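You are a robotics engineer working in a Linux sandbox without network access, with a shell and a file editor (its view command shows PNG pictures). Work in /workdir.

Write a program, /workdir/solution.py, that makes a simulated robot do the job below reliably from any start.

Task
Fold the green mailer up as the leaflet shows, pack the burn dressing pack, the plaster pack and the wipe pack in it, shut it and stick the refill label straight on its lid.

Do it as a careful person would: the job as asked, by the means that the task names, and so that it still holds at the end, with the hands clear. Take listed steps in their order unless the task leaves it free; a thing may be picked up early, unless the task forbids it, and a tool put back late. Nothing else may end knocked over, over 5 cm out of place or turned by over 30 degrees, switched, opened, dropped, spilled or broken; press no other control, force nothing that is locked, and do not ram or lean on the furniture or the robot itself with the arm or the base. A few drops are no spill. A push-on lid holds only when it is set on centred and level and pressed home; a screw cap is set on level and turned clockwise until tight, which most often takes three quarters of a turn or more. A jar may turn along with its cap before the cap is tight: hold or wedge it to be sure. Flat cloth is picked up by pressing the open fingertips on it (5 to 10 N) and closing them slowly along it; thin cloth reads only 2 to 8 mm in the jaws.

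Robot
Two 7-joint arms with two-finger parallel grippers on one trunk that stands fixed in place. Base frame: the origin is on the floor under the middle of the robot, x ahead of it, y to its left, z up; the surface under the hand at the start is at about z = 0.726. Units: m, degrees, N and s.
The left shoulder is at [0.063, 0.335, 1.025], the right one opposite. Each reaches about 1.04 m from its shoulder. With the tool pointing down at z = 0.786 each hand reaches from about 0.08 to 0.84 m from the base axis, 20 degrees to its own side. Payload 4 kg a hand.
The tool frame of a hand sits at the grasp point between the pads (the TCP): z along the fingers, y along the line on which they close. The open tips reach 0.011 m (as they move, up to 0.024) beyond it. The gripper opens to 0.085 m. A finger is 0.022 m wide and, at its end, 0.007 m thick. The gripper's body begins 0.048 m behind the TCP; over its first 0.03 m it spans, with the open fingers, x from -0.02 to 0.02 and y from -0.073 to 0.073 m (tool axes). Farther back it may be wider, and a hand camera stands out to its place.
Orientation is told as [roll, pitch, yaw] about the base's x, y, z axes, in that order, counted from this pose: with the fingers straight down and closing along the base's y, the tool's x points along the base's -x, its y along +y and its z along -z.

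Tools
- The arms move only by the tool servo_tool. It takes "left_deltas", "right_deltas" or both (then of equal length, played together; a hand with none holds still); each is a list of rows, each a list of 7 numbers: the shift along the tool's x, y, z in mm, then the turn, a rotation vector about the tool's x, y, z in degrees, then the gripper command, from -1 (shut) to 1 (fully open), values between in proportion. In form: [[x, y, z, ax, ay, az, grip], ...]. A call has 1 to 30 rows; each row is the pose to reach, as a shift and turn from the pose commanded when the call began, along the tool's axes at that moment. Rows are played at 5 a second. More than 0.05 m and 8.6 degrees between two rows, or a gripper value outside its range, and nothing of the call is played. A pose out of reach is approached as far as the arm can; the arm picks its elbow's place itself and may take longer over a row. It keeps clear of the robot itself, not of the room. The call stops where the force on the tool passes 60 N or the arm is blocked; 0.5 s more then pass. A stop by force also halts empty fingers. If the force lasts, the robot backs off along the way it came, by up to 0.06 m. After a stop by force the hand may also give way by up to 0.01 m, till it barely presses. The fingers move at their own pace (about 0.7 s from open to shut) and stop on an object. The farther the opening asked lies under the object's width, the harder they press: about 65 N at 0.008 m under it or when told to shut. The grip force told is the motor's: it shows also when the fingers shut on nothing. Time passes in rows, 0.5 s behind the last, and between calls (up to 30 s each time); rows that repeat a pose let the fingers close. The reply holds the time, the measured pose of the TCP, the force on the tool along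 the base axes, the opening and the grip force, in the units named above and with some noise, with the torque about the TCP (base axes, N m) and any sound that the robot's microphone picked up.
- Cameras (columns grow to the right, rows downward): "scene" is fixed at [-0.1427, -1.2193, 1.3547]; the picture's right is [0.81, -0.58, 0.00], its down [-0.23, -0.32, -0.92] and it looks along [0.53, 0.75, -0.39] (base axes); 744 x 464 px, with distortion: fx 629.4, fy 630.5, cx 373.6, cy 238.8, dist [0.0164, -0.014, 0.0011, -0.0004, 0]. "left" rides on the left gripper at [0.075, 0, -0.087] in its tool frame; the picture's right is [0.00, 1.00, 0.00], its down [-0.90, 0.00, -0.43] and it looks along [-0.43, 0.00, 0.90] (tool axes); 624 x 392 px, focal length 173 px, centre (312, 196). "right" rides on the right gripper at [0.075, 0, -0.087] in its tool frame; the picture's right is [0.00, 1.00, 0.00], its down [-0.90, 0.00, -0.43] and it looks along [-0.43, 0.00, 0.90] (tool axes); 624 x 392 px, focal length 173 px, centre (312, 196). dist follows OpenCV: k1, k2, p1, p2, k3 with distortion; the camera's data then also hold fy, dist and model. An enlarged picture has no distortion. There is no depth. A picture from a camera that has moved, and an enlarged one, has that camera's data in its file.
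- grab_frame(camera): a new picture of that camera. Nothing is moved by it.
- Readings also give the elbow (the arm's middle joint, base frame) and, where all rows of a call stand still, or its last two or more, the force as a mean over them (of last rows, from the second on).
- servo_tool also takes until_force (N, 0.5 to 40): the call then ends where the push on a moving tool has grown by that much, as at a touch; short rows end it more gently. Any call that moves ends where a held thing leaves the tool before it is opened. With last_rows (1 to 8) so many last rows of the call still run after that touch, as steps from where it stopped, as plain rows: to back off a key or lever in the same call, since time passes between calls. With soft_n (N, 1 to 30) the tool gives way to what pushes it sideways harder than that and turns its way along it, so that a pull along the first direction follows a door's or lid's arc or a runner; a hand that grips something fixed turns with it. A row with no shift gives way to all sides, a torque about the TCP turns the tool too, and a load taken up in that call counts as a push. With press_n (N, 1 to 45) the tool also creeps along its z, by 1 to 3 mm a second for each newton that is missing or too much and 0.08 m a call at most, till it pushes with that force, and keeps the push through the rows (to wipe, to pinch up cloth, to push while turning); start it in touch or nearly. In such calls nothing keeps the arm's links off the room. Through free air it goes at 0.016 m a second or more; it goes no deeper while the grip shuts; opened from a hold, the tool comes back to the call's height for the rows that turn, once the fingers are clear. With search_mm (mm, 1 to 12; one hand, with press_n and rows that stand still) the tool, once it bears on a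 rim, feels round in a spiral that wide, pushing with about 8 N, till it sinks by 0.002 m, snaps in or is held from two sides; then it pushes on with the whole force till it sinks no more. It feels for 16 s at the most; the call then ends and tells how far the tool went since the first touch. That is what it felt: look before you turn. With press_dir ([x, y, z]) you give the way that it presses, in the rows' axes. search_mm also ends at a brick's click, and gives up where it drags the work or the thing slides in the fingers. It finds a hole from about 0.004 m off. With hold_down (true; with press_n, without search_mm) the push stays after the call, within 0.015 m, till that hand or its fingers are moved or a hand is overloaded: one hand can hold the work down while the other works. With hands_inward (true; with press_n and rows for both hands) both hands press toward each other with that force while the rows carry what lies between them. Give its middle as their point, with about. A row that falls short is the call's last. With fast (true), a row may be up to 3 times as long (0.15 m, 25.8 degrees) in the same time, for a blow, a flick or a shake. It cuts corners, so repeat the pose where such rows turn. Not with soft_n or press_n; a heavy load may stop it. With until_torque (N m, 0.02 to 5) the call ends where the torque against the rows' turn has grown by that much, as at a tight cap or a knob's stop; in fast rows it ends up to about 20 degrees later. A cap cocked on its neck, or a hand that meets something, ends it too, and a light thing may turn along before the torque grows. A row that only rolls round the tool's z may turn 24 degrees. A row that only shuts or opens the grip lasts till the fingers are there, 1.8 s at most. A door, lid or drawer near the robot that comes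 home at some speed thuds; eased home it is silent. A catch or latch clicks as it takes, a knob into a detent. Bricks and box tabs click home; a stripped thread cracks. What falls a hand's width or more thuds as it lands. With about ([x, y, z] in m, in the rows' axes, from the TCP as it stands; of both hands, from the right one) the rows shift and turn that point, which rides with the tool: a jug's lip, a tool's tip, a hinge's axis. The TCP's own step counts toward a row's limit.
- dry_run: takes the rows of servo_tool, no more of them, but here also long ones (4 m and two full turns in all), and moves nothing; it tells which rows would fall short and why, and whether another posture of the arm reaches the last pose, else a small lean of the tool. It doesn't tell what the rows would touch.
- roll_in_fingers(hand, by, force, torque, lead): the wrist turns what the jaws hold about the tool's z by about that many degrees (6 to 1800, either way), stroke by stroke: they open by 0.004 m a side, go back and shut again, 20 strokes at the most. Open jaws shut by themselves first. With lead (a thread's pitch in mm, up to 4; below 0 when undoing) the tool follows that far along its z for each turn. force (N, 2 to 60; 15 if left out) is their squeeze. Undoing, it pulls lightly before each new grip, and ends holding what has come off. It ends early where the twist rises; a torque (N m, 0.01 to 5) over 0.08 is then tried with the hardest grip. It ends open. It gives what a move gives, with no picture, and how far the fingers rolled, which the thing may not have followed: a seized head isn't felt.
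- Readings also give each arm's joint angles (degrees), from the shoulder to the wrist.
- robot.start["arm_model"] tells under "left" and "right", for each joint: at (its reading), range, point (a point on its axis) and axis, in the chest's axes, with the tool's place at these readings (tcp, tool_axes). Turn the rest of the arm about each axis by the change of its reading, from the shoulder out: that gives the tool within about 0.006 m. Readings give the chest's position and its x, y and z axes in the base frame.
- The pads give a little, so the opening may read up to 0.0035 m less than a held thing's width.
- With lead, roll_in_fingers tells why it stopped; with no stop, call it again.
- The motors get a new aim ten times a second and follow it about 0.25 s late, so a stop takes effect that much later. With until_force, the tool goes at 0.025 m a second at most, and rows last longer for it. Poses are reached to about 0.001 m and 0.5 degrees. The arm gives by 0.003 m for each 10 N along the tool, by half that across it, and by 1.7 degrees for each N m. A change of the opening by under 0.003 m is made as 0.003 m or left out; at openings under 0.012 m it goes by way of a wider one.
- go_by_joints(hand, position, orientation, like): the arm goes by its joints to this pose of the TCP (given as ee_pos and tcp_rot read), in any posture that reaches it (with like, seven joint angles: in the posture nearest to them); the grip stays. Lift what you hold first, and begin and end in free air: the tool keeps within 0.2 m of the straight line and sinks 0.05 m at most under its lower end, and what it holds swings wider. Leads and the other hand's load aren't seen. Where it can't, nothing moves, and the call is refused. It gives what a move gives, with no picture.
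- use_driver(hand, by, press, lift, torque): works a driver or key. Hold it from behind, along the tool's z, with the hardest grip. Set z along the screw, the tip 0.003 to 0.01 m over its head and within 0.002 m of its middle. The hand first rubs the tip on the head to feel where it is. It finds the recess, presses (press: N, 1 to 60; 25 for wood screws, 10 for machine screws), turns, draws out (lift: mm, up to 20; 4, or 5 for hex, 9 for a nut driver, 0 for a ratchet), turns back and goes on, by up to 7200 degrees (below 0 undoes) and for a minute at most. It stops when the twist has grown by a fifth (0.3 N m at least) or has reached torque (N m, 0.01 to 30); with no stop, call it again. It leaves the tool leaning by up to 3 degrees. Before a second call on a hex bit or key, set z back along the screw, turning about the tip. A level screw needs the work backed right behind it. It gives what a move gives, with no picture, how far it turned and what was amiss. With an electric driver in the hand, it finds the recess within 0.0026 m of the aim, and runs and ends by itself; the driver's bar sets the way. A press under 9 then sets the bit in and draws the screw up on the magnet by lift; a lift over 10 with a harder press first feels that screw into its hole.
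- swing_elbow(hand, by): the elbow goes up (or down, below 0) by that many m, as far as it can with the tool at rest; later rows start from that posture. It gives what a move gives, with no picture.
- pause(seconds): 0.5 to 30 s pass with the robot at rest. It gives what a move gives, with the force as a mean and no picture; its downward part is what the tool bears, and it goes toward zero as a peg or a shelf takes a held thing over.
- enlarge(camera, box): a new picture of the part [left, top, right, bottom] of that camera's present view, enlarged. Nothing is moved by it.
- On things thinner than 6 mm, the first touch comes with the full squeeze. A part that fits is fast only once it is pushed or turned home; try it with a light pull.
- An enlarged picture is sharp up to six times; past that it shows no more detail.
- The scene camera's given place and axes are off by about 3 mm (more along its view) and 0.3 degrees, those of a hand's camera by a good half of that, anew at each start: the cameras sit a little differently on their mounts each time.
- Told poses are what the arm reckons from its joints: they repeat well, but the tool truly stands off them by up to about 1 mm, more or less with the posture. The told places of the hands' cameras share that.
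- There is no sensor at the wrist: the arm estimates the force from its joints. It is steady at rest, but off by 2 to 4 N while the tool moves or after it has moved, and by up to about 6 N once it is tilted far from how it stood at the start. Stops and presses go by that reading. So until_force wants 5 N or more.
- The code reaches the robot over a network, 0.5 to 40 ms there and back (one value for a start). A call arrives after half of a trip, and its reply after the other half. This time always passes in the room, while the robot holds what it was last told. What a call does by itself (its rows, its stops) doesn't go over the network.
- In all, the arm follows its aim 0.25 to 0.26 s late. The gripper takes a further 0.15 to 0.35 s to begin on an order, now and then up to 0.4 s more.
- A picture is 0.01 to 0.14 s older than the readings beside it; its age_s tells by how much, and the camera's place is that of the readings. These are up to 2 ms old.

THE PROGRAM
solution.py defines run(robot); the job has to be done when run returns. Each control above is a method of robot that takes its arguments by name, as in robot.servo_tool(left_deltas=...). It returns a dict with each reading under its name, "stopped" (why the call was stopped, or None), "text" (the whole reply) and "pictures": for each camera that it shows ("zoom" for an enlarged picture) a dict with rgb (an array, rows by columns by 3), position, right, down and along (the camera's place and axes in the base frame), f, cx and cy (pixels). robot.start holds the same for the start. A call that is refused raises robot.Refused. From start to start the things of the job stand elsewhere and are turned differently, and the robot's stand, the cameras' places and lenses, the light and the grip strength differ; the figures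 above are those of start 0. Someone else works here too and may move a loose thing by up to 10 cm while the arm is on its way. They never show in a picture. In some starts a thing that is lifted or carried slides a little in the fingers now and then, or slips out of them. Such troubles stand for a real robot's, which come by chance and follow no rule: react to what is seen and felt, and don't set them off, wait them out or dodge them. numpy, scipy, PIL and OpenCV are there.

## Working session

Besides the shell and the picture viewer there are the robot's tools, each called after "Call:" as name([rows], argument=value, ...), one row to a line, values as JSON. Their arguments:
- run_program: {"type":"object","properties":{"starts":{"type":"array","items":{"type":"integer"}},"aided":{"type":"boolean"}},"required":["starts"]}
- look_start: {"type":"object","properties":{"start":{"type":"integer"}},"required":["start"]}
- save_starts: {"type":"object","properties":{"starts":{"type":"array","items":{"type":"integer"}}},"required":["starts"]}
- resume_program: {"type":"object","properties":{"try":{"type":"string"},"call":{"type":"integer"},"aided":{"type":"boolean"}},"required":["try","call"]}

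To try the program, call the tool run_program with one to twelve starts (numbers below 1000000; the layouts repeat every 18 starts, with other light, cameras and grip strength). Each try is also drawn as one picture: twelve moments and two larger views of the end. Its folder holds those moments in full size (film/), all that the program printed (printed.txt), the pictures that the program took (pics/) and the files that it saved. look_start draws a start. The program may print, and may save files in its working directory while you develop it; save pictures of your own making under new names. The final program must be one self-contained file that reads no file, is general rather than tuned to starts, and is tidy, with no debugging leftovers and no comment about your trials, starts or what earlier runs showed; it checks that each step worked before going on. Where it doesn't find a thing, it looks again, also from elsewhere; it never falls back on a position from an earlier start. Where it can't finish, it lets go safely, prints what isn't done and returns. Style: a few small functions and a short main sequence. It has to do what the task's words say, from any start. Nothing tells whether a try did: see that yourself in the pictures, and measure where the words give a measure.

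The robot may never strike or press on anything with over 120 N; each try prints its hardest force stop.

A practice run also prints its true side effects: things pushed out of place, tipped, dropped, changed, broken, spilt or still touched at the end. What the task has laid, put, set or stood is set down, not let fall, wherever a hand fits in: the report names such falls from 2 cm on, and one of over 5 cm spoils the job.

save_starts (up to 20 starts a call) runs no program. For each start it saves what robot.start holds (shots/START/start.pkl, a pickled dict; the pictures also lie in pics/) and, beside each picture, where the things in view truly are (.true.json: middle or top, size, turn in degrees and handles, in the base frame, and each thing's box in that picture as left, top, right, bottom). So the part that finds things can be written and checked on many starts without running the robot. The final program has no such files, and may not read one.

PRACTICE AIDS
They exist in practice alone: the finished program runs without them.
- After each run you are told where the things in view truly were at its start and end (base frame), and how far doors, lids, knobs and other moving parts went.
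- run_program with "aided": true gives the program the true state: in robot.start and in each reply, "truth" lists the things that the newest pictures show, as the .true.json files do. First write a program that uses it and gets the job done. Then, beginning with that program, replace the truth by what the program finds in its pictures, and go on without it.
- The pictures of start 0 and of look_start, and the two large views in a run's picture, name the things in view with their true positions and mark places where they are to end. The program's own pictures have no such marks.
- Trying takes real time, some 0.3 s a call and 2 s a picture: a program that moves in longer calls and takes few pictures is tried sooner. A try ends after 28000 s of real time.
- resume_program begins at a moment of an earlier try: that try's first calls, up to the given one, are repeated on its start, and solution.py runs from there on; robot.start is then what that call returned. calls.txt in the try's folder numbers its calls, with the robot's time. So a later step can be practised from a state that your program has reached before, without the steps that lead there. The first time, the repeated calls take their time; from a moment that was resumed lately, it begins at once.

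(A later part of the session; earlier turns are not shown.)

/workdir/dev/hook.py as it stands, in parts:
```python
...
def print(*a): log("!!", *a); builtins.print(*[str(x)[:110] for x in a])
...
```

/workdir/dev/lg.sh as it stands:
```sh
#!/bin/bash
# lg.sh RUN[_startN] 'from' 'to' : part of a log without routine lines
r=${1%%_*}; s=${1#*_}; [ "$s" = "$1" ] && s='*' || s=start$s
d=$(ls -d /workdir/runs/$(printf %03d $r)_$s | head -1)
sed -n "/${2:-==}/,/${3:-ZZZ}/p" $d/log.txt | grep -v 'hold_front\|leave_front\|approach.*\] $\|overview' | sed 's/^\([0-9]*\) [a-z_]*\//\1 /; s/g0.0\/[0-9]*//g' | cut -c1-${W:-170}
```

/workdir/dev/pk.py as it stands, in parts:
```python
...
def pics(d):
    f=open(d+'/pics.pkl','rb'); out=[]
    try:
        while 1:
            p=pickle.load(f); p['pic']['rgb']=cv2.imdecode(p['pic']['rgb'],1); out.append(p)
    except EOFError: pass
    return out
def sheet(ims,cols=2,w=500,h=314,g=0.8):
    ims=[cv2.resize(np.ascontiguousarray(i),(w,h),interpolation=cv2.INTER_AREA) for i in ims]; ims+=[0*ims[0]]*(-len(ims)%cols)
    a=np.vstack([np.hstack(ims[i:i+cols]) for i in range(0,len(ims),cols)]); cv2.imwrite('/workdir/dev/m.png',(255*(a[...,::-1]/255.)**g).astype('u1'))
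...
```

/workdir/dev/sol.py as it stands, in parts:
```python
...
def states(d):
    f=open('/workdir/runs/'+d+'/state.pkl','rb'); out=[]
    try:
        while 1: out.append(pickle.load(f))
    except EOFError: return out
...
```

```bash
cd /workdir && cat src/e_fold.py; cat dev/sol.py dev/pk.py dev/clr.py | cut -c1-260
```

```text
# ---------------------------------------------------------------- folding the mailer

HOLD = Pose((-62, 45, 42), lean(-90, 30))


def aloft(axes, gap=0):
    """A pose beside the mailer and higher than its open lid."""
    return Pose((-20, 230, 310), axes, gap)


def square(box, *creases, angle=90):
    """Notes that these creases now keep their angle."""
    box.update(dict.fromkeys(creases, angle), fixed=box["fixed"].union(creases))


def hold_front(rig, box, side):
    """Pinches the front wall and stands it upright, which holds the whole mailer."""
    way = [aloft(lean(-90, 20, 15), 60), HOLD.opened(60).backed(80)]
    rig.prepare(box, side, way + [HOLD])
    rig.move(box, {side: way})
    rig.pinch(box, {side: HOLD}, 60, 40, aside=(-60 * heading(box["front"])[0], 0, 0))


def leave_front(rig, box, side):
    rig.release([side], 50, 60)
    rig.move(box, {side: [aloft(lean(-90, 20, 15))]})


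def press_down(rig, box, side, way, force):
    """Takes a hand along a way and leaves it pressing down at the end."""
    rig.prepare(box, side, way)
    rig.move(box, {side: way})
    rig.move(box, {side: way[-1:] * 6}, press_n=force, hold_down=True,
             press_dir=(-way[-1].mirrored(side).axes[2]).tolist())
    check(rig.aim[side].tip[2] - box["z"] > way[-1].tip[2] - 10, "the pressing finger slid off")


def fold_front(rig, bench, box):
    """One hand presses on the base; the other comes up under the overhanging front wall."""
    slide_blank(rig, bench, box)
    lifter = RIGHT if box["y"] > 0 else LEFT
    ramp, pressing = lean(0, 0, 35), lean(-90, 30)

    def under_edge(angle, depth):
        edge = vec(-62, 30, 0) + rot("y", angle) @ (-68, 0, 0)
        return Pose(edge + ramp @ (-11, 0, depth), ramp)

    def on_face(angle, near):
        return pushing("front", (-119, 30), lean(0, 0, near), front=angle)

    press = Pose((50, 50, CARD + 1 + tip_extent(pressing, vec(0, 0, 1))), pressing)
    down = [aloft(lean(-90, 20, 15)), press.moved(0, 0, 40), press.moved(0, 0, 9), press]
    come = [aloft(lean(0, 0, 10)), Pose((-100, 60, 130), lean(0, 0, 15)),
            Pose((-155, 30, 40), ramp), Pose((-155, 30, -25), ramp)]
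    fold = ([under_edge(-4, 18)] + [under_edge(a, 18 - a / 8) for a in range(0, 56, 5)]
            + [on_face(a, np.interp(a, (60, 110), (35, 15))) for a in range(62, 147, 7)])
    leave = [on_face(a, 15) for a in range(140, 60, -10)] + [Pose((-115, 30, 55), lean(0, 0, 15))]
    rig.prepare(box, lifter, come + fold + leave + come[1::-1])
    press_down(rig, box, -lifter, down, 35)
    rig.move(box, {lifter: come})
    rig.move(box, {lifter: fold}, step=8)
    rig.wait(10)
    rig.move(box, {lifter: leave}, step=12)
    rig.move(box, {lifter: come[1::-1], -lifter: [press.moved(0, 0, 90), down[0]]})
    look(rig, box, front=78)
    check(box["front"] > 60, "the front wall does not stand")
    square(box, "front", angle=min(box["front"] - 2, 84))


def fold_back(rig, bench, box):
    """The left hand tips the blank up; the right takes a back ear and creases the wall by it."""
    def offered(pose, back):
        pose = pose.turned(rot("x", np.interp(back, (0, 55), (15, 0))), (0, -200, 0))
        turn = rot("z", box["yaw"] + np.interp(back, (0, 90), (26, 0)))
        return pose.turned(turn).moved(np.interp(back, (0, 90), (5, 35)), 0, 0)

    def on_ear(back, ear=0):
        return offered(pinching("left_back_ear", (104, 126), rot("y", 90) @ lean(-90, 65),
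                                back=back, left_back_ear=ear), back)

    fold = [on_ear(a, np.interp(a, (120, 150), (0, -35)))
            for a in np.linspace(box.setdefault("back", 0), 150, 16)]
    come = [fold[0].opened(45).backed(60).moved(*shift) for shift in ((-80, 0, 200), (0, 0, 40))]
    ease = [on_ear(*angles) for angles in ((140, -20), (130, 0), (120, 10), (105, 5), (92, 0))]
    leave = [ease[-1].backed(90), aloft(lean(-90, 30, 10))]
    hold_front(rig, box, LEFT)
    rig.prepare(box, RIGHT, come + fold + ease + leave)
    rig.move(box, {RIGHT: come})
    rig.move(box, {LEFT: [offered(HOLD.mirrored(), 0).mirrored()]}, turn=3)
    rig.pinch(box, {RIGHT: fold[0]}, 45, 45)
    leave_front(rig, box, LEFT)
    rig.move(box, {RIGHT: fold}, turn=5)
    rig.wait(10)
    rig.move(box, {RIGHT: ease}, turn=5)
    rig.release([RIGHT], 40, 55)
    rig.move(box, {RIGHT: leave})
    box.update(x=box["x"] + 35, yaw=0)
    look(rig, box, back=85)
    check(box["back"] > 65, "the back wall does not stand")


def carry(rig, box, side, place):
    """Slides the mailer, held by its front wall, to another place."""
    box.update(place)
    rig.move(box, {side: [HOLD]}, step=12, turn=3)


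def fold_ears(rig, bench, box, side):
    """Sweeps both ears of a side far inward with a fingertip, so that they spring back square."""
    def front(angle):
        return pushing("left_front_ear", (-98, 140), lean(-90, 10 - angle / 16),
                       front=90, left_front_ear=angle)

    def back(angle):
        axes = lean(np.interp(angle, (30, 140), (0, 80)), np.interp(angle, (55, 165), (45, 5)),
                    np.interp(angle, (0, 50, 165), (-10, 5, 24)))
        return pushing("left_back_ear", (82, 140), axes, left_back_ear=angle,
                       back=np.interp(angle, (0, 30, 90, 165), (88, 92, 86, 80)))

    sweep = [*range(0, 166, 15), *[165] * 12, 150, 120, 90, 70]
    come = [aloft(lean(-90, 10, 10)), front(0).moved(-25, 0, 70)]
    fold = ([front(0).moved(-25, 0, 0)] + [front(a) for a in sweep] + [front(70).moved(0, 10, 70)]
            + [back(0).moved(*shift) for shift in ((0, 70, 50), (35, 45, 10), (35, 0, 0))]
            + [back(a) for a in sweep] + [back(70).moved(-20, 60, 60)])
    leave = [aloft(lean(0, 25, 15))]
    hold_front(rig, box, -side)
    carry(rig, box, -side, bench.place_for_side(side))
    rig.prepare(box, side, come + fold + leave)
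    rig.move(box, {side: come})
    rig.move(box, {side: fold}, step=13)
    rig.move(box, {side: leave})
    leave_front(rig, box, -side)
    ears = {f"{HANDS[side]}_{wall}_ear": 90 for wall in ("front", "back")}
    look(rig, box, **ears)
    check(all(box[ear] > 25 for ear in ears), "an ear still stands out")
    square(box, *ears)


def across(out, near=15):
    """Tool axes with the jaws across a side wall, leaning clear of the lid."""
    return rot("x", -out) @ lean(0, 0, near)


def raise_side(rig, bench, box, side):
    """One hand tips the mailer up; the other takes the end of the side wall and creases it."""
    pivot, tilt = (200, 12) if side == RIGHT else (100, 18)

    def tipped(pose, outer):
        return pose.turned(rot("x", tilt * max(1 - outer / 35, 0)), (0, -pivot, 0))

    def on_wall(outer, bend=0):
        return tipped(pinching("left_inner", (-12, 222), across(90), left_outer=outer,
                               left_top=bend / 2, left_inner=bend / 2), outer)

    crease, rig.clicks = HANDS[side] + "_outer", 0
    angles = np.maximum((0, 9, 18, 27, 35, 45, 55, 65, 75, 85, 92, 95), box.setdefault(crease, 0))
    fold = [on_wall(a, min(a / 7, 5, 95 - a)) for a in angles]
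    come = [aloft(across(45)), fold[0].opened(45).backed(45).moved(0, 0, 40)]
    hold = [tipped(HOLD.mirrored(), a).mirrored() for a in angles]
    ease = [on_wall(a) for a in (85, 75, 65, 58)]
    leave = [aloft(across(25))]
    hold_front(rig, box, -side)
    rig.prepare(box, side, come + fold + ease + leave)
    rig.move(box, {side: come})
    rig.move(box, {-side: hold[:1]}, turn=4)
    rig.pinch(box, {side: fold[0]}, 45, 35)
    rig.move(box, {side: fold, -side: hold}, turn=5)
    rig.wait(4)
    rig.move(box, {side: ease}, turn=5)
    rig.release([side], 40, 40)
    rig.move(box, {side: leave})
    leave_front(rig, box, -side)
    look(rig, box, **{crease: 48})
    check(box[crease] > 30, "the side wall does not stand")


def stand_back_wall(rig, box, side):
    """Pushes the back wall upright by the tuck flap, so that the side wall can pass its ear."""
    axes = lean(-90, 50)
    behind = 95 + 200 * heading(box["back"])[0]
    come = [aloft(lean(-90, 40, 10)), Pose((behind, 140, 250), axes), Pose((behind, 60, 195), axes)]
    push = [Pose((u, 60, 203), axes) for u in (45, 50, 55, 60, 65, 75)]
    leave = [Pose((75, 140, 250), axes), come[0]]
    rig.prepare(box, side, come + push + leave)
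    rig.move(box, {side: come})
    rig.move(box, {side: push}, step=10)
    rig.move(box, {side: leave})


def roll_side(rig, bench, box, side):
    """Open jaws roll the inner wall over the ears and squeeze it in; the palm presses it home."""
    def jaw(v, h, out, gap, near=15):
        middle = vec(1.7 * near - 37.5, v, h) + across(out)[:, 1] * gap / 2
        return Pose(middle, across(out, near), gap)

    hand = HANDS[side]
    end = vec(-12, 98, 0) + vec(0, *heading(box[hand + "_outer"])) * 144
    come = [aloft(across(45), 30), Pose(end + (0, 35, 30), across(45), 30),
            Pose(np.maximum(end + (0, 35, -40), (-12, 0, 30)), across(50), 30)]
    roll = [jaw(*row) for row in (
        (150, 36, 66, 64), (125, 37, 66, 64), (101, 37, 62, 64), (101, 37, 62, 54),
        (101, 37, 62, 44), *[(101, 37, 62, 32)] * 8, *[(101, 37, 62, 46)] * 4, (100, 36, 45, 52),
        *[(100, 35, 32, 64)] * 3, (100, 35, 14, 52), (100, 25, 13, 42), (100, 20, 11, 33))]
    squeeze = [jaw(*row, 23) for row in (
        (100, 13, 0, 36), (103, 13, -7, 36), *[(103, 15, -7, 12)] * 10, *[(99.5, 17, 0, 8.5)] * 5)]
    seat = [jaw(99.5, h, 0, 8.5, 23) for h in (17, 17, -5, -5, -5, -5, 17)]
    leave = [seat[0].opened(24).moved(0, 0, 85), aloft(across(0))]
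    box.setdefault(hand + "_inner", 0)
    hold_front(rig, box, -side)
    if side == RIGHT:
        stand_back_wall(rig, box, side)
    rig.prepare(box, side, come + roll + squeeze + seat + leave)
    rig.move(box, {side: come})
    rig.move(box, {side: roll}, step=7, turn=4)
    for _ in range(3):
        rig.move(box, {side: squeeze}, step=7, turn=4)
        rig.move(box, {side: seat}, step=3)
        if rig.clicks:
            break
    rig.move(box, {side: [pose.opened(24) for pose in seat]}, step=3)
    rig.move(box, {side: leave}, step=20)
    leave_front(rig, box, -side)
    check(rig.clicks, "the side wall's tabs did not click home")
    square(box, "front", hand + "_outer", hand + "_top", hand + "_inner")
    look(rig, box, back=89)


def centre_box(rig, bench, box, x=630):
    """Between the open fingers of both hands the box slides to where they can work on it."""
    def beside(v, h):
        return Pose((-8, v, h), lean(90, 22, 18), 56)

    place = bench.place_for_box(x)
    come = [aloft(lean(90, 22, 18)), beside(165, 130), beside(135, 80), beside(130, 35)]
    for _ in range(3):
        if apart(box, place) < 25 and abs(box["yaw"]) < 6:
            return
        for side in sorted(HANDS, key=lambda side: -side * (box["y"] - place["y"])):
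            rig.approach(side, [pose.placed(frame, side) for frame, way in (
                (box, come), ({**box, **place}, come[::-1])) for pose in way], box["y"])
        rig.move(box, dict.fromkeys(HANDS, come))
        rig.move(box, dict.fromkeys(HANDS, [beside(106, 35)]), step=6)
        box.update(place)
        rig.move(box, dict.fromkeys(HANDS, [beside(106, 35)] * 2), step=12, turn=3)
        rig.move(box, dict.fromkeys(HANDS, come[::-1]))
        look(rig, box)
    raise Trouble("the box does not come along")
import sys,os,pickle,json,glob,time
exec(compile(''.join(open(f).read() for f in sorted(glob.glob('/workdir/src/[a-z]_*.py'))),'solution.py','exec'))
from pk import pics,sheet
class Replay:
    def __init__(s,d,n=0,z=726): s.P={p['n']:p for p in pics('/workdir/runs/'+d)}; s.n=n; s.table_z=z
    def call(s,name,**k):
        p=s.P[s.n]; s.n+=1; assert p['name']==name; s.T=p['T']; return dict(pictures=dict.fromkeys(('zoom','left','right'),p['pic']))
def states(d):
    f=open('/workdir/runs/'+d+'/state.pkl','rb'); out=[]
    try:
        while 1: out.append(pickle.load(f))
    except EOFError: return out
def truth(i):
    T={}
    for f in glob.glob(f'/workdir/shots/{i}/pics/*.true.json'):
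        for t in json.load(open(f))['things']: T[t['name']]=t
    return T
def draw(pic,outlines,col=(255,0,0),im=None):
    v=View(pic,0,vec(0,0,0)); im=np.ascontiguousarray(pic['rgb']).copy() if im is None else im
    for o in outlines: cv2.polylines(im,[v.project(o).round().astype('i4')],True,col,1)
    return im
import pickle,cv2,glob,numpy as np
def pics(d):
    f=open(d+'/pics.pkl','rb'); out=[]
    try:
        while 1:
            p=pickle.load(f); p['pic']['rgb']=cv2.imdecode(p['pic']['rgb'],1); out.append(p)
    except EOFError: pass
    return out
def sheet(ims,cols=2,w=500,h=314,g=0.8):
    ims=[cv2.resize(np.ascontiguousarray(i),(w,h),interpolation=cv2.INTER_AREA) for i in ims]; ims+=[0*ims[0]]*(-len(ims)%cols)
    a=np.vstack([np.hstack(ims[i:i+cols]) for i in range(0,len(ims),cols)]); cv2.imwrite('/workdir/dev/m.png',(255*(a[...,::-1]/255.)**g).astype('u1'))
def film(d): return [cv2.imread(x)[...,::-1] for x in sorted(glob.glob(d+'/film/*'))]
def run(n): return sorted(glob.glob(f'/workdir/runs/{n:03d}_*'))[0]
"""clearance of a left-hand Pose to the mailer's panels: clear(pose, creases)"""
import sys; sys.path.insert(0,'/workdir/dev')
import glob
exec(''.join(open(f).read() for f in sorted(glob.glob('/workdir/src/[a-z]_*.py'))))
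A=np.array
src=open('/workdir/dev/chk.py').read(); exec(src[src.index('def _pts'):src.index('def clear')].replace('reach(g)','overreach(g)'))
SQ={k:90 for k in PANELS if k not in('lid','tuck')}
def clear(pose,lim=8,**cr):
    Fr=panel_frames({**SQ,**cr}); out={}
    for n,P in PTS.items():
        for k,d in sdf(P@Fr[n][0].T+Fr[n][1],(pose.tip,pose.axes,pose.gap)).items():
            if d.min()-1.5<lim: out[f'{k}-{n}']=round(d.min()-1.5)
    return out
def span(pose,x,y):
    return round(np.linalg.norm(pose.tcp()-285*pose.axes[:,2]+(x,y,726)-(63,335,1025)))
```

```bash
cd /workdir && W=200 dev/lg.sh 76_18 '== fold the lid' | sed 's/ dressing.*//; s/ plaster.*//' | head -110
```

```text
== fold the lid's wings after call 315
318 fold_wings:1097 t679 L[60,164,222]F[0,0,1]g50.4/0 R[61,-164,223]F[0,-1,-1]g50.4/0 box[626,-44,0,0] 
319 pinch:370 t680 L[60,131,186]F[-1,-1,1]g50.4/0 R[62,-131,187]F[0,-2,0]g50.4/0 box[626,-44,0,0] 
320 pinch:371 t682 L[60,123,152]F[-1,0,1]g50.4/0 R[61,-124,152]F[-1,-2,-1]g50.4/0 box[626,-44,0,0] 
321 pinch:372 t685 L[62,124,153]F[0,1,2]g2.9/91 R[63,-124,153]F[0,-4,1]g2.9/91 box[624,-44,0,0] llw=0 lid=0
322 fold_wings:1099 t690 L[-27,87,96]F[-1,-1,4]g2.9/91 R[-26,-87,95]F[-7,-1,3]g2.9/91 box[627,-44,0,0] llw=90 rlw=90
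323 fold_wings:1100 t698 box[627,-45,0,0] 
324 release:382 t700 L[-26,85,95]F[-2,0,1]g22.1/0 R[-25,-88,95]F[-6,-2,3]g22.1/0 box[626,-43,0,0] llw=82 rlw=81
325 release:383 t701 L[-54,86,111]F[-2,1,0]g22.1/0 R[-54,-89,110]F[-5,0,4]g22.1/0 box[626,-43,0,0] 
326 fold_wings:1102 t705 L[-22,179,301]F[-1,-1,0] R[-20,-181,301]F[-1,0,-2] box[626,-43,0,0] lid=22
  LOOK err [-0.7, 0.3, 0.9, 0.9] lid=24/22 left_wing=82/82 right_wing=81/81 3s
== fold the tuck flap after call 330
333 centre_box:979 t721 L[-10,130,35]F[0,1,1]g55.6/0 R[-7,-130,35]F[-2,0,1]g56.7/0 box[626,-43,0,0] 
334 centre_box:980 t723 L[-11,110,35]F[-3,5,2]g55.9/1 R[-7,-109,36]F[-1,-6,1]g56.7/0 box[627,-43,0,0] 
335 centre_box:982 t724 L[-10,110,35]F[-3,4,2]g55.9/0 R[-9,-109,35]F[-2,-7,2]g56.7/0 box[557,-44,0,0] 
336 centre_box:983 t727 L[-21,230,310]F[-1,0,1] R[-21,-230,311]F[-1,-3,0] box[556,-44,0,0] llw=81
  LOOK err [-1.2, 2.0, 0.9, -0.6]  2s
343 brace_box:1114 t740 L[81,0,55]F[0,0,0] box[556,-44,0,0] B=91
344 brace_box:1115 t741 L[73,3,56]F[1,2,1] box[553,-44,-1,0] 
345 fold_tuck:1134 t742 R[-20,-152,199]F[-3,-1,3]g46.0/0 box[553,-44,-1,0] 
346 pinch:370 t743 R[-20,-97,198]F[-5,-2,2]g46.0/0 box[553,-44,-1,0] 
347 pinch:371 t745 R[-19,-83,199]F[-3,-2,2]g46.0/0 box[552,-23,-1,0] 
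348 pinch:372 t747 R[-19,-82,199]F[-1,-2,2] box[552,-23,-1,0] 
!! Trying to fold the tuck flap: the jaws missed the card.
349 release:382 t748 L[74,-18,55]F[0,1,1] box[552,-23,-1,0] 
350 release:383 t750 L[90,19,100]F[-2,2,1] box[552,-23,-1,0] 
351 let_go:397 t752 L[89,18,310]F[2,2,2] box[552,-23,-1,0] 
352 release:382 t754 R[-19,-82,199]F[-1,-2,2] box[552,-23,-1,0] 
353 release:383 t755 R[-19,-143,199]F[-3,-1,3] box[552,-23,-1,0] 
354 let_go:397 t756 R[-19,-143,311]F[-2,0,2] box[552,-23,-1,0] 
  LOOK err [-0.6, -0.2, 0.9, 0.5]  2s
== fold the tuck flap after call 362
365 brace_box:1114 t778 L[82,0,55]F[-1,1,0] box[552,-23,-1,0] 
366 brace_box:1115 t780 L[73,1,55]F[0,0,1] box[550,-23,-1,0] 
367 fold_tuck:1134 t781 R[4,-154,211]F[-1,-2,1]g46.3/0 box[550,-23,-1,0] 
368 pinch:370 t782 R[3,-99,213]F[-1,-2,2]g46.3/0 box[550,-23,-1,0] 
369 pinch:371 t784 R[3,-64,212]F[-1,-1,2]g46.3/0 box[550,-23,-1,0] 
370 pinch:372 t786 R[4,-64,212]F[-1,-2,3]g2.9/92 box[548,-23,0,0] llw=80 lid=21 rlw=80
371 fold_tuck:1136 t791 R[-19,-64,165]F[-7,-4,6]g3.1/91 box[552,-22,0,0] llw=83 lid=25 rlw=82 rwt=94 tuck=92
372 fold_tuck:1137 t802 box[552,-22,0,0] B=90 llw=84 lid=26 rlw=83
373 fold_tuck:1138 t804 R[-18,-64,186]F[-2,-3,4]g2.9/91 box[549,-23,0,0] llw=81 lid=23 rlw=81 tuck=58
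374 release:382 t806 R[-18,-64,186]F[-1,-3,2]g28.1/0 box[549,-23,0,0] tuck=54
375 release:383 t807 R[-18,-109,186]F[-1,-1,2]g28.1/0 box[549,-23,0,0] 
376 fold_tuck:1140 t812 L[-15,231,311]F[0,1,0] R[-20,-230,310]F[-1,-2,0] box[549,-23,0,0] 
  LOOK err [-0.6, 1.0, 0.9, -0.8] tuck=57/54 2s
== shut the lid after call 380
383 brace_box:1114 t826 L[82,-1,54]F[0,2,1] box[549,-23,0,0] 
384 brace_box:1115 t827 L[74,-1,56]F[-1,1,0] box[545,-23,1,0] 
385 shut_lid:1166 t830 R[15,2,209]F[-1,-2,0]g68.9/0 box[545,-23,1,0] 
386 shut_lid:1167 t836 R[19,1,117]F[-2,-2,3]g39.3/3 box[510,-22,-1,0] llw=83 lid=25 rlw=83 tuck=145
387 shut_lid:1167 t840 R[13,1,104]F[-1,-2,21]g49.9/12 box[509,-20,-1,0] B=91 llw=86 lid=30 rlw=86 rwt=95 tuck=134
388 shut_lid:1168 t844 R[-11,0,72]F[-3,-3,26]g70.5/11 box[516,-19,-1,0] F=89 llw=89 lid=69 rlw=88 rwt=94 tuck=120
389 shut_lid:1169 t847 L[0,230,312]F[-1,0,1] R[-26,1,101]F[-3,-1,2]g69.7/0 box[528,-22,-1,0] llw=88 lid=52 tuck=105
390 shut_lid:1170 t849 R[-28,1,108]F[-4,-3,23]g26.0/81 box[538,-18,-1,0] F=90 llw=89 lid=61 rlw=89 tuck=135
391 shut_lid:1170 t852 R[-57,0,67]F[-3,-3,1] box[558,-22,0,0] lid=92 tuck=166
392 shut_lid:1170 t854 R[-52,2,87]F[-2,0,2] box[556,-22,0,0] lid=82 tuck=156
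393 feel:341 t857 R[-53,1,68]F[-2,-2,2] box[557,-22,0,0] lid=91 tuck=166
HEIGHT 66.71720644681693
394 shut_lid:1173 t860 R[-29,-229,310]F[-2,-2,0] box[550,-23,1,0] 
  LOOK err [-1.3, 0.0, 0.9, -0.2] lid=67/91 tuck=99/166 2s
== lay the label on the lid after call 398
401 centre_box:979 t875 L[-9,129,36]F[-2,0,3]g55.9/0 R[-10,-130,36]F[-3,-2,0]g56.4/0 box[550,-23,1,0] 
402 centre_box:980 t876 L[-8,110,36]F[-3,6,2]g55.9/1 R[-9,-109,36]F[-2,-7,2]g56.4/0 box[550,-23,1,0] 
403 centre_box:982 t878 L[-9,109,36]F[0,6,1]g55.9/1 R[-9,-110,36]F[-2,-7,2]g56.4/1 box[632,-44,0,0] 
404 centre_box:983 t882 L[-20,231,310]F[0,1,1] R[-20,-229,311]F[-3,-2,0] box[630,-45,0,0] 
  LOOK err [-1.7, 1.5, 0.9, -0.1]  1s
415 lay_label:1249 t900 L[-84,237,216]F[0,2,1] R[-150,237,117]F[-5,0,3]g22.4/0 box[630,-45,0,0] 
419 lay_label:1254 t901 R[-140,232,77]F[-6,-2,5]g22.4/0 box[630,-45,0,0] 
420 lay_label:1255 t903 R[-111,226,76]F[-6,0,3]g22.4/0 box[630,-45,0,0] 
421 lay_label:1256 t905 R[-111,226,77]F[-6,-3,6]g0.5/89 box[630,-45,0,0]  label[563,205,801,-102,0]
422 <genexpr>/peels_off:1231 t907 R[-111,227,85]F[-5,-2,4]g0.5/88 box[630,-45,0,0]  label[563,205,805,-102,11]
423 lay_label:1260 t908 R[-111,227,96]F[-4,-1,2]g0.5/89 box[630,-45,0,0]  label[562,204,811,-102,14]
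424 lay_label:1261 t910 R[-120,229,152]F[-5,-2,2]g0.5/89 box[630,-45,0,0]  label[544,208,855,-97,33]
425 lay_label:1262 t913 L[-25,-28,211]F[1,1,1] R[-32,-45,147]F[-5,-1,4]g0.5/88 box[637,-49,4,0] 
  LOOK err [2.5, 0.8, 0.9, 1.7]  2s
430 lay_label:1265 t916 L[-12,-36,211]F[-1,0,1] R[-17,-53,122]F[-4,-4,4]g0.5/88 box[637,-48,4,0] lid=67
  LABEL [ 0.9 -1.4  0. ] -0.5
433 lay_label:1269 t919 R[-20,-51,91]F[-3,-1,9]g0.5/88 box[631,-49,3,0] lid=87 tuck=97
434 lay_label:1271 t921 L[45,-18,79]F[-1,0,1] box[631,-49,3,0] 
435 lay_label:1272 t922 L[45,-18,76]F[-3,3,13] box[632,-50,3,0] 
436 lay_label:1275 t927 R[-24,-94,102]F[-3,-2,1]g12.0/0 box[633,-50,1,0] lid=91 tuck=96
437 lay_label:1276 t930 L[-21,213,312]F[-1,1,0] R[14,-108,285]F[-3,-1,2]g12.0/0 box[624,-49,0,0] lid=78 tuck=99
== press the label on after call 437
439 press_label:1284 t943 R[18,-19,80]F[-1,-2,2] box[624,-50,0,0] F=89 lid=82 tuck=96
440 press_label:1285 t950 R[33,-17,72]F[-4,-2,12] box[581,-51,-5,0] lid=91 tuck=95
441 press_label:1285 t956 R[82,-42,79]F[-1,0,-1] box[578,-51,-6,0] lid=80 tuck=98
442 press_label:1285 t963 R[63,24,79]F[-2,0,1] box[578,-51,-6,0] lid=79 tuck=99
443 press_label:1285 t968 R[33,19,79]F[0,0,0] box[573,-52,-6,0] lid=80 tuck=98
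444 press_label:1286 t970 R[51,2,211]F[-2,-3,1] box[573,-52,-6,0] 
  LOOK err [-2.5, 0.6, 0.9, 1.4]  3s
  LABEL [ 4.5 -1.8  0. ] 2.8
```

```bash
cd /workdir && for d in runs/069_* runs/070_* runs/076_*; do echo "$(basename $d) $(grep -h 'LOOK.*left_wing' $d/log.txt | sed 's/.*\] //; s/left_wing=//; s/right_wing=//; s/ [0-9]*s$//' | tr '\n' '|') $(grep -h 'LOOK.*\] tuck' $d/log.txt | sed 's/.*\] //; s/ [0-9]*s$//' | tr '\n' '|') $(grep -o '[lr]wt=[0-9]*' $d/log.txt | awk -F= '{a[$1]=$2} END{print a["lwt"],a["rwt"]}')"; done; cat dev/t8.py | cut -c1-220
```

```text
069_*    
070_start18 lid=25/23 84/83 83/84|  85 83
070_start24 lid=45/43 82/88 84/88| tuck=56/55| 86 86
070_start26 lid=28/27 82/85 66/85| tuck=55/55| 85 86
070_start27 lid=26/24 87/84 81/84| tuck=55/54| 85 86
070_start28 lid=24/23 76/84 75/84| tuck=56/54| 83 83
070_start29 lid=26/25 75/85 77/85| tuck=59/54| 83 85
070_start31 lid=25/23 83/83 84/83| tuck=55/54| 93 91
070_start33 lid=28/27 78/86 81/85| tuck=53/54| 82 85
070_start34 lid=29/28 75/86 77/86| tuck=54/55| 86 83
070_start35 lid=25/23 79/82 82/82| tuck=51/54| 93 91
076_start18 lid=24/22 82/82 81/81| tuck=57/54| 90 94
076_start24 lid=45/44 75/88 83/88| tuck=55/54| 90 92
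076_start35 lid=25/23 76/82 82/82| tuck=51/54| 89 91
076_start37 lid=24/23 78/82 79/82| tuck=53/54| 91 91
076_start38 lid=25/24 82/83 82/83| tuck=60/55| 94 90
076_start39 lid=24/22 75/82 82/82| tuck=53/49| 94 94
076_start40 lid=29/28 77/85 80/85| tuck=56/54| 90 91
076_start41 lid=47/47 81/88 82/88| tuck=53/54| 88 89
076_start43    
076_start48   91 91
076_start49 lid=25/23 85/82 85/82| tuck=58/54| 95 94
076_start50 lid=29/27 78/85 80/85| tuck=59/54| 92 94
"""offline benchmark of look on recorded runs"""
from sol import *
import multiprocessing as mp
TN = dict(front="front wall", back="back wall", lid="lid", tuck="tuck flap", **{f"{h}_{a}": f"{h} {b}" for h in ("left", "right") for a, b in (("front_ear", "front ear"), ("back_ear", "back ear"), ("outer", "outer wall")
def one(d):
    R=Replay(d); S=states(d); box=dict(S[1][3],fixed=set()); out=d; done=set()
    for n,p in sorted(R.P.items()):
        if 'look' not in p['who'] or p['cam']!='left' or p['name']!='grab_frame': continue
        who=[w for w in p['who'] if w not in('look','snapshot')][0]; name=[s[0] for s in S if s[1]<n][-1]; h='left' if 'left' in name else 'right'
        T=R.P[n+3]['T']; m=T['green mailer']; t=dict(x=m['centre'][0]*1000,y=m['centre'][1]*1000,yaw=wrap(m['yaw']+90,180 if who!='slide_blank' else 360),**{k:T.get('green mailer '+v,{}).get('now',0) for k,v in TN.items(
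        c=dict(fold_front=dict(front=78),fold_back=dict(back=85),fold_ears={h+'_front_ear':90,h+'_back_ear':90},raise_side={h+'_outer':48},roll_side=dict(back=89),fold_wings=dict(lid=25,left_wing=82,right_wing=82),fold_t
        if not c and who!='centre_box': continue
        if who=='roll_side': square(box,'front',h+'_outer',h+'_top',h+'_inner')
        if who=='fold_wings': square(box,'back')
        box.update(x=t['x']+3,y=t['y']-3,yaw=t['yaw']+1); R.n=n; R.table_z=box['z']; t0=time.time()
        try: look(R,box,**c)
        except Exception as e: out+=' EXC'
        out+=f"\n  {who[:10]:10} {np.round([wrap(box[k]-t[k]) for k in('x','y','yaw')],1)} "+' '.join(f"{box[k]:.0f}/{t[k]:.0f}" for k in c)+f' {time.time()-t0:.0f}s'
        if who=='fold_front': square(box,'front',angle=min(box['front']-2,84))
        if who=='fold_wings': square(box,'left_wing','right_wing',angle=85)
        if who=='fold_ears': square(box,*c)
    return out
BACK=90
if __name__=='__main__':
    ds=sys.argv[1:] or ['061_start1','064_start2','064_start4','064_start5','064_start7','064_start14']
    O=[o.split('\n') for o in mp.Pool(6).map(one,ds)]
    for i in range(0,len(O),3):
        for row in itertools.zip_longest(*O[i:i+3],fillvalue=''): print(''.join(f'{x:48}' for x in row).replace('  ',' '))grep: runs/069_*/log.txt: No such file or directory
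grep: runs/069_*/log.txt: No such file or directory
grep: runs/069_*/log.txt: No such file or directory
```

```bash
cd /workdir && for s in 24 40 50; do W=170 dev/lg.sh 76_$s '== fold the lid' '== lay' | sed 's/ dressing.*//; s/ plaster.*//; s/ wipe.*//' | grep 'lid=\|tuck=\|lw=' ; echo; done
```

```text
312 pinch:372 t658 L[62,126,152]F[0,0,2]g2.8/30 R[63,-122,152]F[-2,1,-1]g2.8/30 box[605,-48,1,0] llw=0 lid=0
313 fold_wings:1099 t664 L[-31,87,95]F[-2,0,0]g2.8/30 R[-27,-88,97]F[4,2,4]g2.8/29 box[611,-46,1,1] llw=90 rlw=90
315 release:382 t674 L[-29,86,95]F[-2,0,-2]g22.0/0 R[-26,-88,97]F[1,1,0]g22.0/0 box[610,-46,1,0] llw=88 rlw=88
317 fold_wings:1102 t680 L[-25,180,301]F[0,1,0] R[-22,-180,301]F[-1,1,0] box[610,-46,1,0] lid=44
  LOOK err [-1.3, 1.0, 0.6, -0.4] lid=45/44 left_wing=75/88 right_wing=83/88 3s
325 centre_box:980 t698 L[-8,110,35]F[-3,4,2]g56.4/0 R[-10,-109,36]F[-1,-5,0]g56.7/1 box[610,-46,1,0] llw=89 rlw=89 rwt=91
327 centre_box:983 t703 L[-22,229,309]F[-2,2,0] R[-22,-230,310]F[-1,1,0] box[557,-44,0,0] llw=88 lid=43 rlw=88
337 pinch:370 t720 R[-45,-100,179]F[0,-3,-4]g45.6/0 box[555,-43,0,0] lid=42
339 pinch:372 t724 R[-44,-65,180]F[-1,-3,-2]g2.8/30 box[554,-43,0,0] lid=43 tuck=-2
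340 fold_tuck:1136 t729 R[-50,-64,126]F[-7,-5,-2]g3.1/30 box[557,-43,1,0] lid=48 tuck=92
342 fold_tuck:1138 t742 R[-57,-64,146]F[-1,-3,-2]g2.8/29 box[555,-43,1,0] lid=45 tuck=57
343 release:382 t744 R[-57,-65,146]F[-1,-3,-3]g27.9/0 box[555,-43,1,0] tuck=54
  LOOK err [-0.2, 1.7, 0.6, -0.1] tuck=55/54 2s
354 shut_lid:1166 t771 R[-29,2,180]F[0,1,0]g68.8/0 box[554,-43,1,0] lid=44
355 shut_lid:1167 t778 R[-21,2,99]F[-3,0,5]g48.4/3 box[554,-43,0,0] lid=57 tuck=120
357 shut_lid:1167 t781 R[-27,2,94]F[5,1,6]g49.9/7 box[553,-43,1,2] llw=89 lid=62 rlw=89 tuck=117
358 shut_lid:1168 t785 R[-44,2,61]F[-3,0,8]g71.3/3 box[553,-43,1,0] F=89 lid=86 tuck=93
360 shut_lid:1170 t793 R[-43,1,86]F[0,1,-1] box[553,-43,1,0] lid=91 tuck=88
  LOOK err [0.9, 0.8, 0.6, -0.3] lid=114/91 tuck=96/88 2s

317 pinch:372 t698 L[62,123,151]F[0,-3,-2]g2.9/86 R[62,-124,151]F[0,0,0]g2.9/86 box[628,-45,1,0] llw=0 lid=1
318 fold_wings:1099 t703 L[-25,87,94]F[-2,-6,7]g2.9/87 R[-28,-86,94]F[-1,-1,-2]g2.9/86 box[630,-46,2,0] llw=90 rlw=90 rwt=91
319 fold_wings:1100 t712 box[630,-46,2,0] llw=89
320 release:382 t714 L[-25,88,94]F[-4,-4,0]g22.0/0 R[-28,-86,95]F[1,-1,-2]g22.0/0 box[630,-46,2,0] llw=85 rlw=85
322 fold_wings:1102 t719 L[-19,180,299]F[-2,-2,0] R[-24,-179,300]F[0,1,-1] box[630,-46,2,0] lid=28
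  LOOK err [-1.1, 0.4, -0.2, -1.5] lid=29/28 left_wing=77/85 right_wing=80/85 2s
332 centre_box:983 t742 L[-22,231,309]F[-1,-4,-3] R[-22,-230,310]F[1,2,0] box[557,-44,0,0] lid=27
344 pinch:372 t762 R[-19,-66,197]F[2,0,2]g2.9/86 box[548,-44,0,0] llw=87 lid=32 rlw=87 tuck=-6
345 fold_tuck:1136 t767 R[-41,-65,143]F[-4,0,2]g3.2/86 box[556,-43,1,1] llw=88 lid=38 rlw=88 tuck=92
346 fold_tuck:1137 t778 box[556,-43,1,0] lid=39
347 fold_tuck:1138 t780 R[-41,-66,164]F[2,1,-1]g2.9/86 box[552,-43,0,0] llw=87 lid=35 rlw=87 tuck=58
348 release:382 t782 R[-41,-66,164]F[3,1,-2]g27.9/0 box[552,-43,0,0] tuck=54
  LOOK err [-1.9, -0.7, -0.2, -0.1] tuck=56/54 2s
360 shut_lid:1167 t815 R[-22,0,99]F[-4,-1,8]g48.1/4 box[549,-43,0,0] llw=88 lid=57 rlw=88 tuck=119
361 shut_lid:1167 t816 R[-26,0,91]F[4,2,4]g48.5/6 box[547,-43,0,0] llw=89 lid=64 rlw=89 tuck=115
362 shut_lid:1168 t820 R[-41,1,60]F[-1,0,6]g70.9/2 box[545,-44,0,0] F=89 lid=86 tuck=93
364 shut_lid:1170 t828 R[-39,1,85]F[0,1,0] box[545,-44,0,0] lid=91 tuck=88
  LOOK err [1.9, -0.3, -0.2, 0.3] lid=86/91 tuck=90/88 2s

377 pinch:372 t757 L[61,123,152]F[-3,1,0]g2.9/57 R[63,-125,152]F[0,1,0]g2.9/56 box[623,32,-1,0] llw=0 lid=0
378 fold_wings:1099 t763 L[-27,89,96]F[0,3,6]g2.9/56 R[-30,-86,94]F[-1,-4,-1]g2.9/56 box[627,30,0,1] llw=90 rlw=90
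380 release:382 t773 L[-26,88,94]F[-1,1,4]g22.0/0 R[-29,-86,94]F[0,-1,-2]g22.0/0 box[626,30,0,0] llw=85 rlw=85
382 fold_wings:1102 t778 L[-20,181,299]F[-3,1,-2] R[-25,-178,300]F[0,1,0] box[626,30,0,0] lid=27
  LOOK err [-0.9, 1.1, 0.4, 0.2] lid=29/27 left_wing=78/85 right_wing=80/85 2s
402 pinch:370 t817 R[-7,-97,207]F[2,1,-3]g45.6/0 box[552,16,0,0] llw=84
403 pinch:371 t819 R[-7,-62,207]F[2,-1,-3]g45.6/0 box[552,16,0,0] lid=26
404 pinch:372 t821 R[-7,-62,206]F[1,-1,-3]g2.9/56 box[552,16,0,0] llw=83 lid=25 rlw=83 tuck=2
405 fold_tuck:1136 t826 R[-25,-61,159]F[-5,-2,1]g3.2/56 box[554,16,1,0] llw=85 lid=28 rlw=84 rwt=95 tuck=92
406 fold_tuck:1137 t837 box[554,17,1,0] B=90 tuck=93
407 fold_tuck:1138 t839 R[-24,-62,180]F[1,0,-2]g2.9/56 box[552,16,0,0] llw=84 lid=26 rlw=83 tuck=58
408 release:382 t841 R[-25,-62,180]F[2,0,-4]g27.9/0 box[552,16,0,0] tuck=54
  LOOK err [1.7, 1.5, 0.4, -0.2] tuck=59/54 2s
419 shut_lid:1166 t866 R[7,2,204]F[-1,0,1]g68.4/0 box[552,16,0,0] llw=83
420 shut_lid:1167 t872 R[-17,1,111]F[-1,1,1]g48.1/2 box[552,16,0,0] B=91 liw=87 llw=88 lid=47 rlw=88 tuck=121
421 shut_lid:1167 t875 R[-27,2,93]F[3,2,4]g48.5/6 box[552,16,0,1] llw=89 lid=63 tuck=118
422 shut_lid:1168 t879 R[-44,2,59]F[-3,-1,6]g70.5/2 box[552,16,0,0] F=89 lid=87 tuck=92
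424 shut_lid:1170 t886 R[-43,1,86]F[-1,0,0] box[552,16,0,0] lid=91 tuck=88
  LOOK err [1.2, 0.8, 0.4, -0.7] lid=91/91 tuck=90/88 2s
```

```bash
cd /workdir && for d in runs/06[4-9]_* runs/07*; do x=$(grep -h 'LOOK.*\] lid=[0-9/]* tuck' $d/log.txt | sed 's/.*err//; s/ [0-9]*s$//' | tr '\n' '|'); [ -n "$x" ] && echo "$(basename $d) $x"; done; W=170 dev/lg.sh 76_43 '== fold the front' | head -40
```

```text
064_start2  [-0.5, 0.9, 0.1, 0.4] lid=49/47 tuck=51/53| [0.4, 1.0, 0.1, 0.2] lid=108/91 tuck=97/88|
064_start4  [-2.2, -3.2, 0.2, 0.5] lid=62/68 tuck=46/46| [-1.9, -2.5, 0.2, -0.4] lid=68/81 tuck=37/37| [-2.0, -3.7, 0.2, -0.0] lid=69/80 tuck=37/37| [-1.9, -4.1, 0.2, -0.1] lid=71/80 tuck=33/37| [-2.0, -4.0, 0.2, -0.1] lid=71/80 tuck=33/37|
064_start5  [-5.1, -0.5, 0.8, 0.0] lid=26/26 tuck=62/59| [-4.6, -1.1, 0.8, 0.1] lid=24/24 tuck=63/61| [-3.2, 0.5, 0.8, -0.3] lid=110/25 tuck=91/62|
070_start24  [0.9, 1.7, 0.6, 0.2] lid=110/91 tuck=91/88|
070_start26  [1.4, 0.3, 0.8, -0.4] lid=104/92 tuck=90/88|
070_start27  [-2.7, -3.1, 0.1, -0.7] lid=66/80 tuck=42/44| [-2.8, -2.7, 0.1, 0.4] lid=68/80 tuck=41/44| [-2.7, -2.6, 0.1, -0.3] lid=69/80 tuck=40/44| [-3.0, -3.4, 0.1, 0.1] lid=69/80 tuck=41/44| [-2.0, -3.3, 0.1, 0.2] lid=70/80 tuck=40/44|
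070_start28  [1.3, -3.3, 0.0, -0.3] lid=62/80 tuck=40/43| [-0.3, -3.1, 0.0, 0.2] lid=64/80 tuck=42/43| [-0.7, -3.8, 0.0, 0.2] lid=65/80 tuck=42/43| [-0.1, -2.5, 0.0, 0.2] lid=65/80 tuck=41/43| [0.2, -4.3, 0.0, 0.1] lid=65/80 tuck=42/43|
070_start29  [-1.3, -0.2, -0.4, 0.6] lid=68/64 tuck=45/46| [-1.2, 0.2, -0.4, -0.2] lid=70/80 tuck=44/46| [-1.5, -0.2, -0.4, 0.2] lid=70/80 tuck=45/46| [-1.5, -0.2, -0.4, 0.6] lid=71/80 tuck=45/46| [-1.3, -0.7, -0.4, -0.2] lid=71/80 tuck=45/46|
070_start31  [0.4, -1.1, 0.2, 0.3] lid=23/24 tuck=69/65| [0.9, 0.0, 0.2, 0.4] lid=18/19 tuck=67/65| [-0.2, -0.0, 0.2, 0.1] lid=20/20 tuck=83/80|
070_start33  [1.5, 1.9, 0.8, -0.7] lid=88/92 tuck=92/88|
070_start34  [-0.1, 1.7, 0.1, 0.2] lid=89/92 tuck=95/88|
070_start35  [3.2, 1.1, 0.2, 0.2] lid=18/19 tuck=74/79| [2.4, 0.4, 0.2, -0.0] lid=18/19 tuck=77/81| [2.9, 0.3, 0.2, 0.4] lid=19/19 tuck=83/83| [2.8, 0.6, 0.2, 0.1] lid=19/20 tuck=81/85| [2.2, 1.2, 0.2, 0.5] lid=19/20 tuck=83/86|
072_start28  [0.5, -0.4, 0.0, -0.2] lid=89/91 tuck=90/88|
076_start18  [-1.3, 0.0, 0.9, -0.2] lid=67/91 tuck=99/166|
076_start24  [0.9, 0.8, 0.6, -0.3] lid=114/91 tuck=96/88|
076_start35  [2.5, 0.6, 0.3, 0.2] lid=83/91 tuck=90/88|
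076_start37  [0.3, 1.5, 0.6, 0.4] lid=109/91 tuck=92/88|
076_start38  [0.6, 2.6, -0.2, 1.3] lid=105/91 tuck=93/88|
076_start40  [1.9, -0.3, -0.2, 0.3] lid=86/91 tuck=90/88|
076_start41  [1.7, -2.4, 0.2, 0.2] lid=89/91 tuck=96/88|
076_start49  [10.7, 21.0, -170.9, -83.6] lid=0/10 tuck=64/172|
076_start50  [1.2, 0.8, 0.4, -0.7] lid=91/91 tuck=90/88|
== fold the front wall after call 6
9 slide_blank:725 t32 L[85,173,111]F[-2,2,2] R[-77,-176,111]F[0,0,2] box[558,82,19,0] 
  LOOK err [46.0, -179.9, -8.8, 98.9]  7s
28 slide_blank:725 t46 L[259,266,110]F[0,1,2] R[-54,45,111]F[0,-1,0] box[558,82,19,0] 
!! Trying to fold the front wall: the mailer is not to be seen.
45 release:382 t55 L[258,266,111]F[0,1,2] box[558,82,19,0] 
46 release:383 t56 L[257,267,171]F[-1,1,-1] box[558,82,19,0] 
47 let_go:397 t58 L[257,267,301]F[0,2,0] box[558,82,19,0] 
48 release:382 t60 R[-54,45,111]F[0,-1,0] box[558,82,19,0] 
49 release:383 t61 R[-54,45,170]F[2,0,0] box[558,82,19,0] 
50 let_go:397 t63 R[-54,44,301]F[1,0,0] box[558,82,19,0] 
!! Trying to fold the front wall: go_by_joints was refused: it found no way there; nothing moved.
!! Trying to fold the front wall: go_by_joints was refused: it found no way there; nothing moved.
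!! Trying to fold the front wall: go_by_joints was refused: it found no way there; nothing moved.
!! Trying to fold the front wall: go_by_joints was refused: it found no way there; nothing moved.
!! Stopped, as a step keeps failing. Not done: fold the front wall, fold the back wall, fold the right ears in, raise the right wall, roll the right wall in, fold the lef
```

```bash
cd /workdir/dev && head -12 ../runs/076_start43/log.txt | cut -c1-200; cat > /tmp/a.py <<'E'
from sol import *
d='076_start43'; S=states(d); print({k:v for k,v in S[0][3].items()})
P=pics('/workdir/runs/'+d)
sheet([p['pic']['rgb'] for p in P[:6]],3,420,264)
print([(p['n'],p['cam']) for p in P[:8]])
E
python3 - < /tmp/a.py
```

```text
1 overview/approach:361 t9 L[9,143,354]F[0,1,-1]g85.1/0 q[7,12,-11,88,8,67,-20] box[558,82,19,0] 
2 overview/jaws:336 t11 L[12,142,342]F[0,1,-1]g0.0/50 box[558,82,19,0] 
3 overview/approach:361 t17 R[-134,-273,354]F[0,-3,0]g85.1/0 q[-12,15,-36,87,15,68,-27] box[558,82,19,0] 
4 overview/jaws:336 t19 R[-131,-274,342]F[0,-2,0]g0.0/54 box[558,82,19,0] 
== fold the front wall after call 6
7 slide_blank/approach:361 t25 L[85,174,190]F[-2,-1,1]g0.0/50 q[-11,38,-31,79,20,69,78] box[558,82,19,0] 
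8 slide_blank/approach:361 t31 R[-78,-177,191]F[0,-1,-1]g0.0/54 q[-2,45,-53,77,36,75,66] box[558,82,19,0] 
9 fold_front/slide_blank:725 t32 L[85,173,111]F[-2,2,2]g0.0/50 R[-77,-176,111]F[0,0,2]g0.0/54 box[558,82,19,0] 
  LOOK err [46.0, -179.9, -8.8, 98.9]  7s
26 slide_blank/approach:361 t42 L[258,266,190]F[-1,0,0]g0.0/50 q[-16,56,-26,40,22,85,84] box[558,82,19,0] 
27 slide_blank/approach:361 t45 R[-53,45,190]F[0,-1,0]g0.0/53 q[27,55,-50,54,40,85,71] box[558,82,19,0] 
28 fold_front/slide_blank:725 t46 L[259,266,110]F[0,1,2]g0.0/50 R[-54,45,111]F[0,-1,0]g0.0/53 box[558,82,19,0] 
{'x': np.float64(560.5687949280731), 'y': np.float64(81.20208682381394), 'z': np.float64(712.6597064090424), 'yaw': np.float64(18.795002794687), 'fixed': set()}
[(5, 'left'), (6, 'right'), (10, 'left'), (11, 'left'), (12, 'right'), (13, 'right'), (14, 'left'), (15, 'left')]
```

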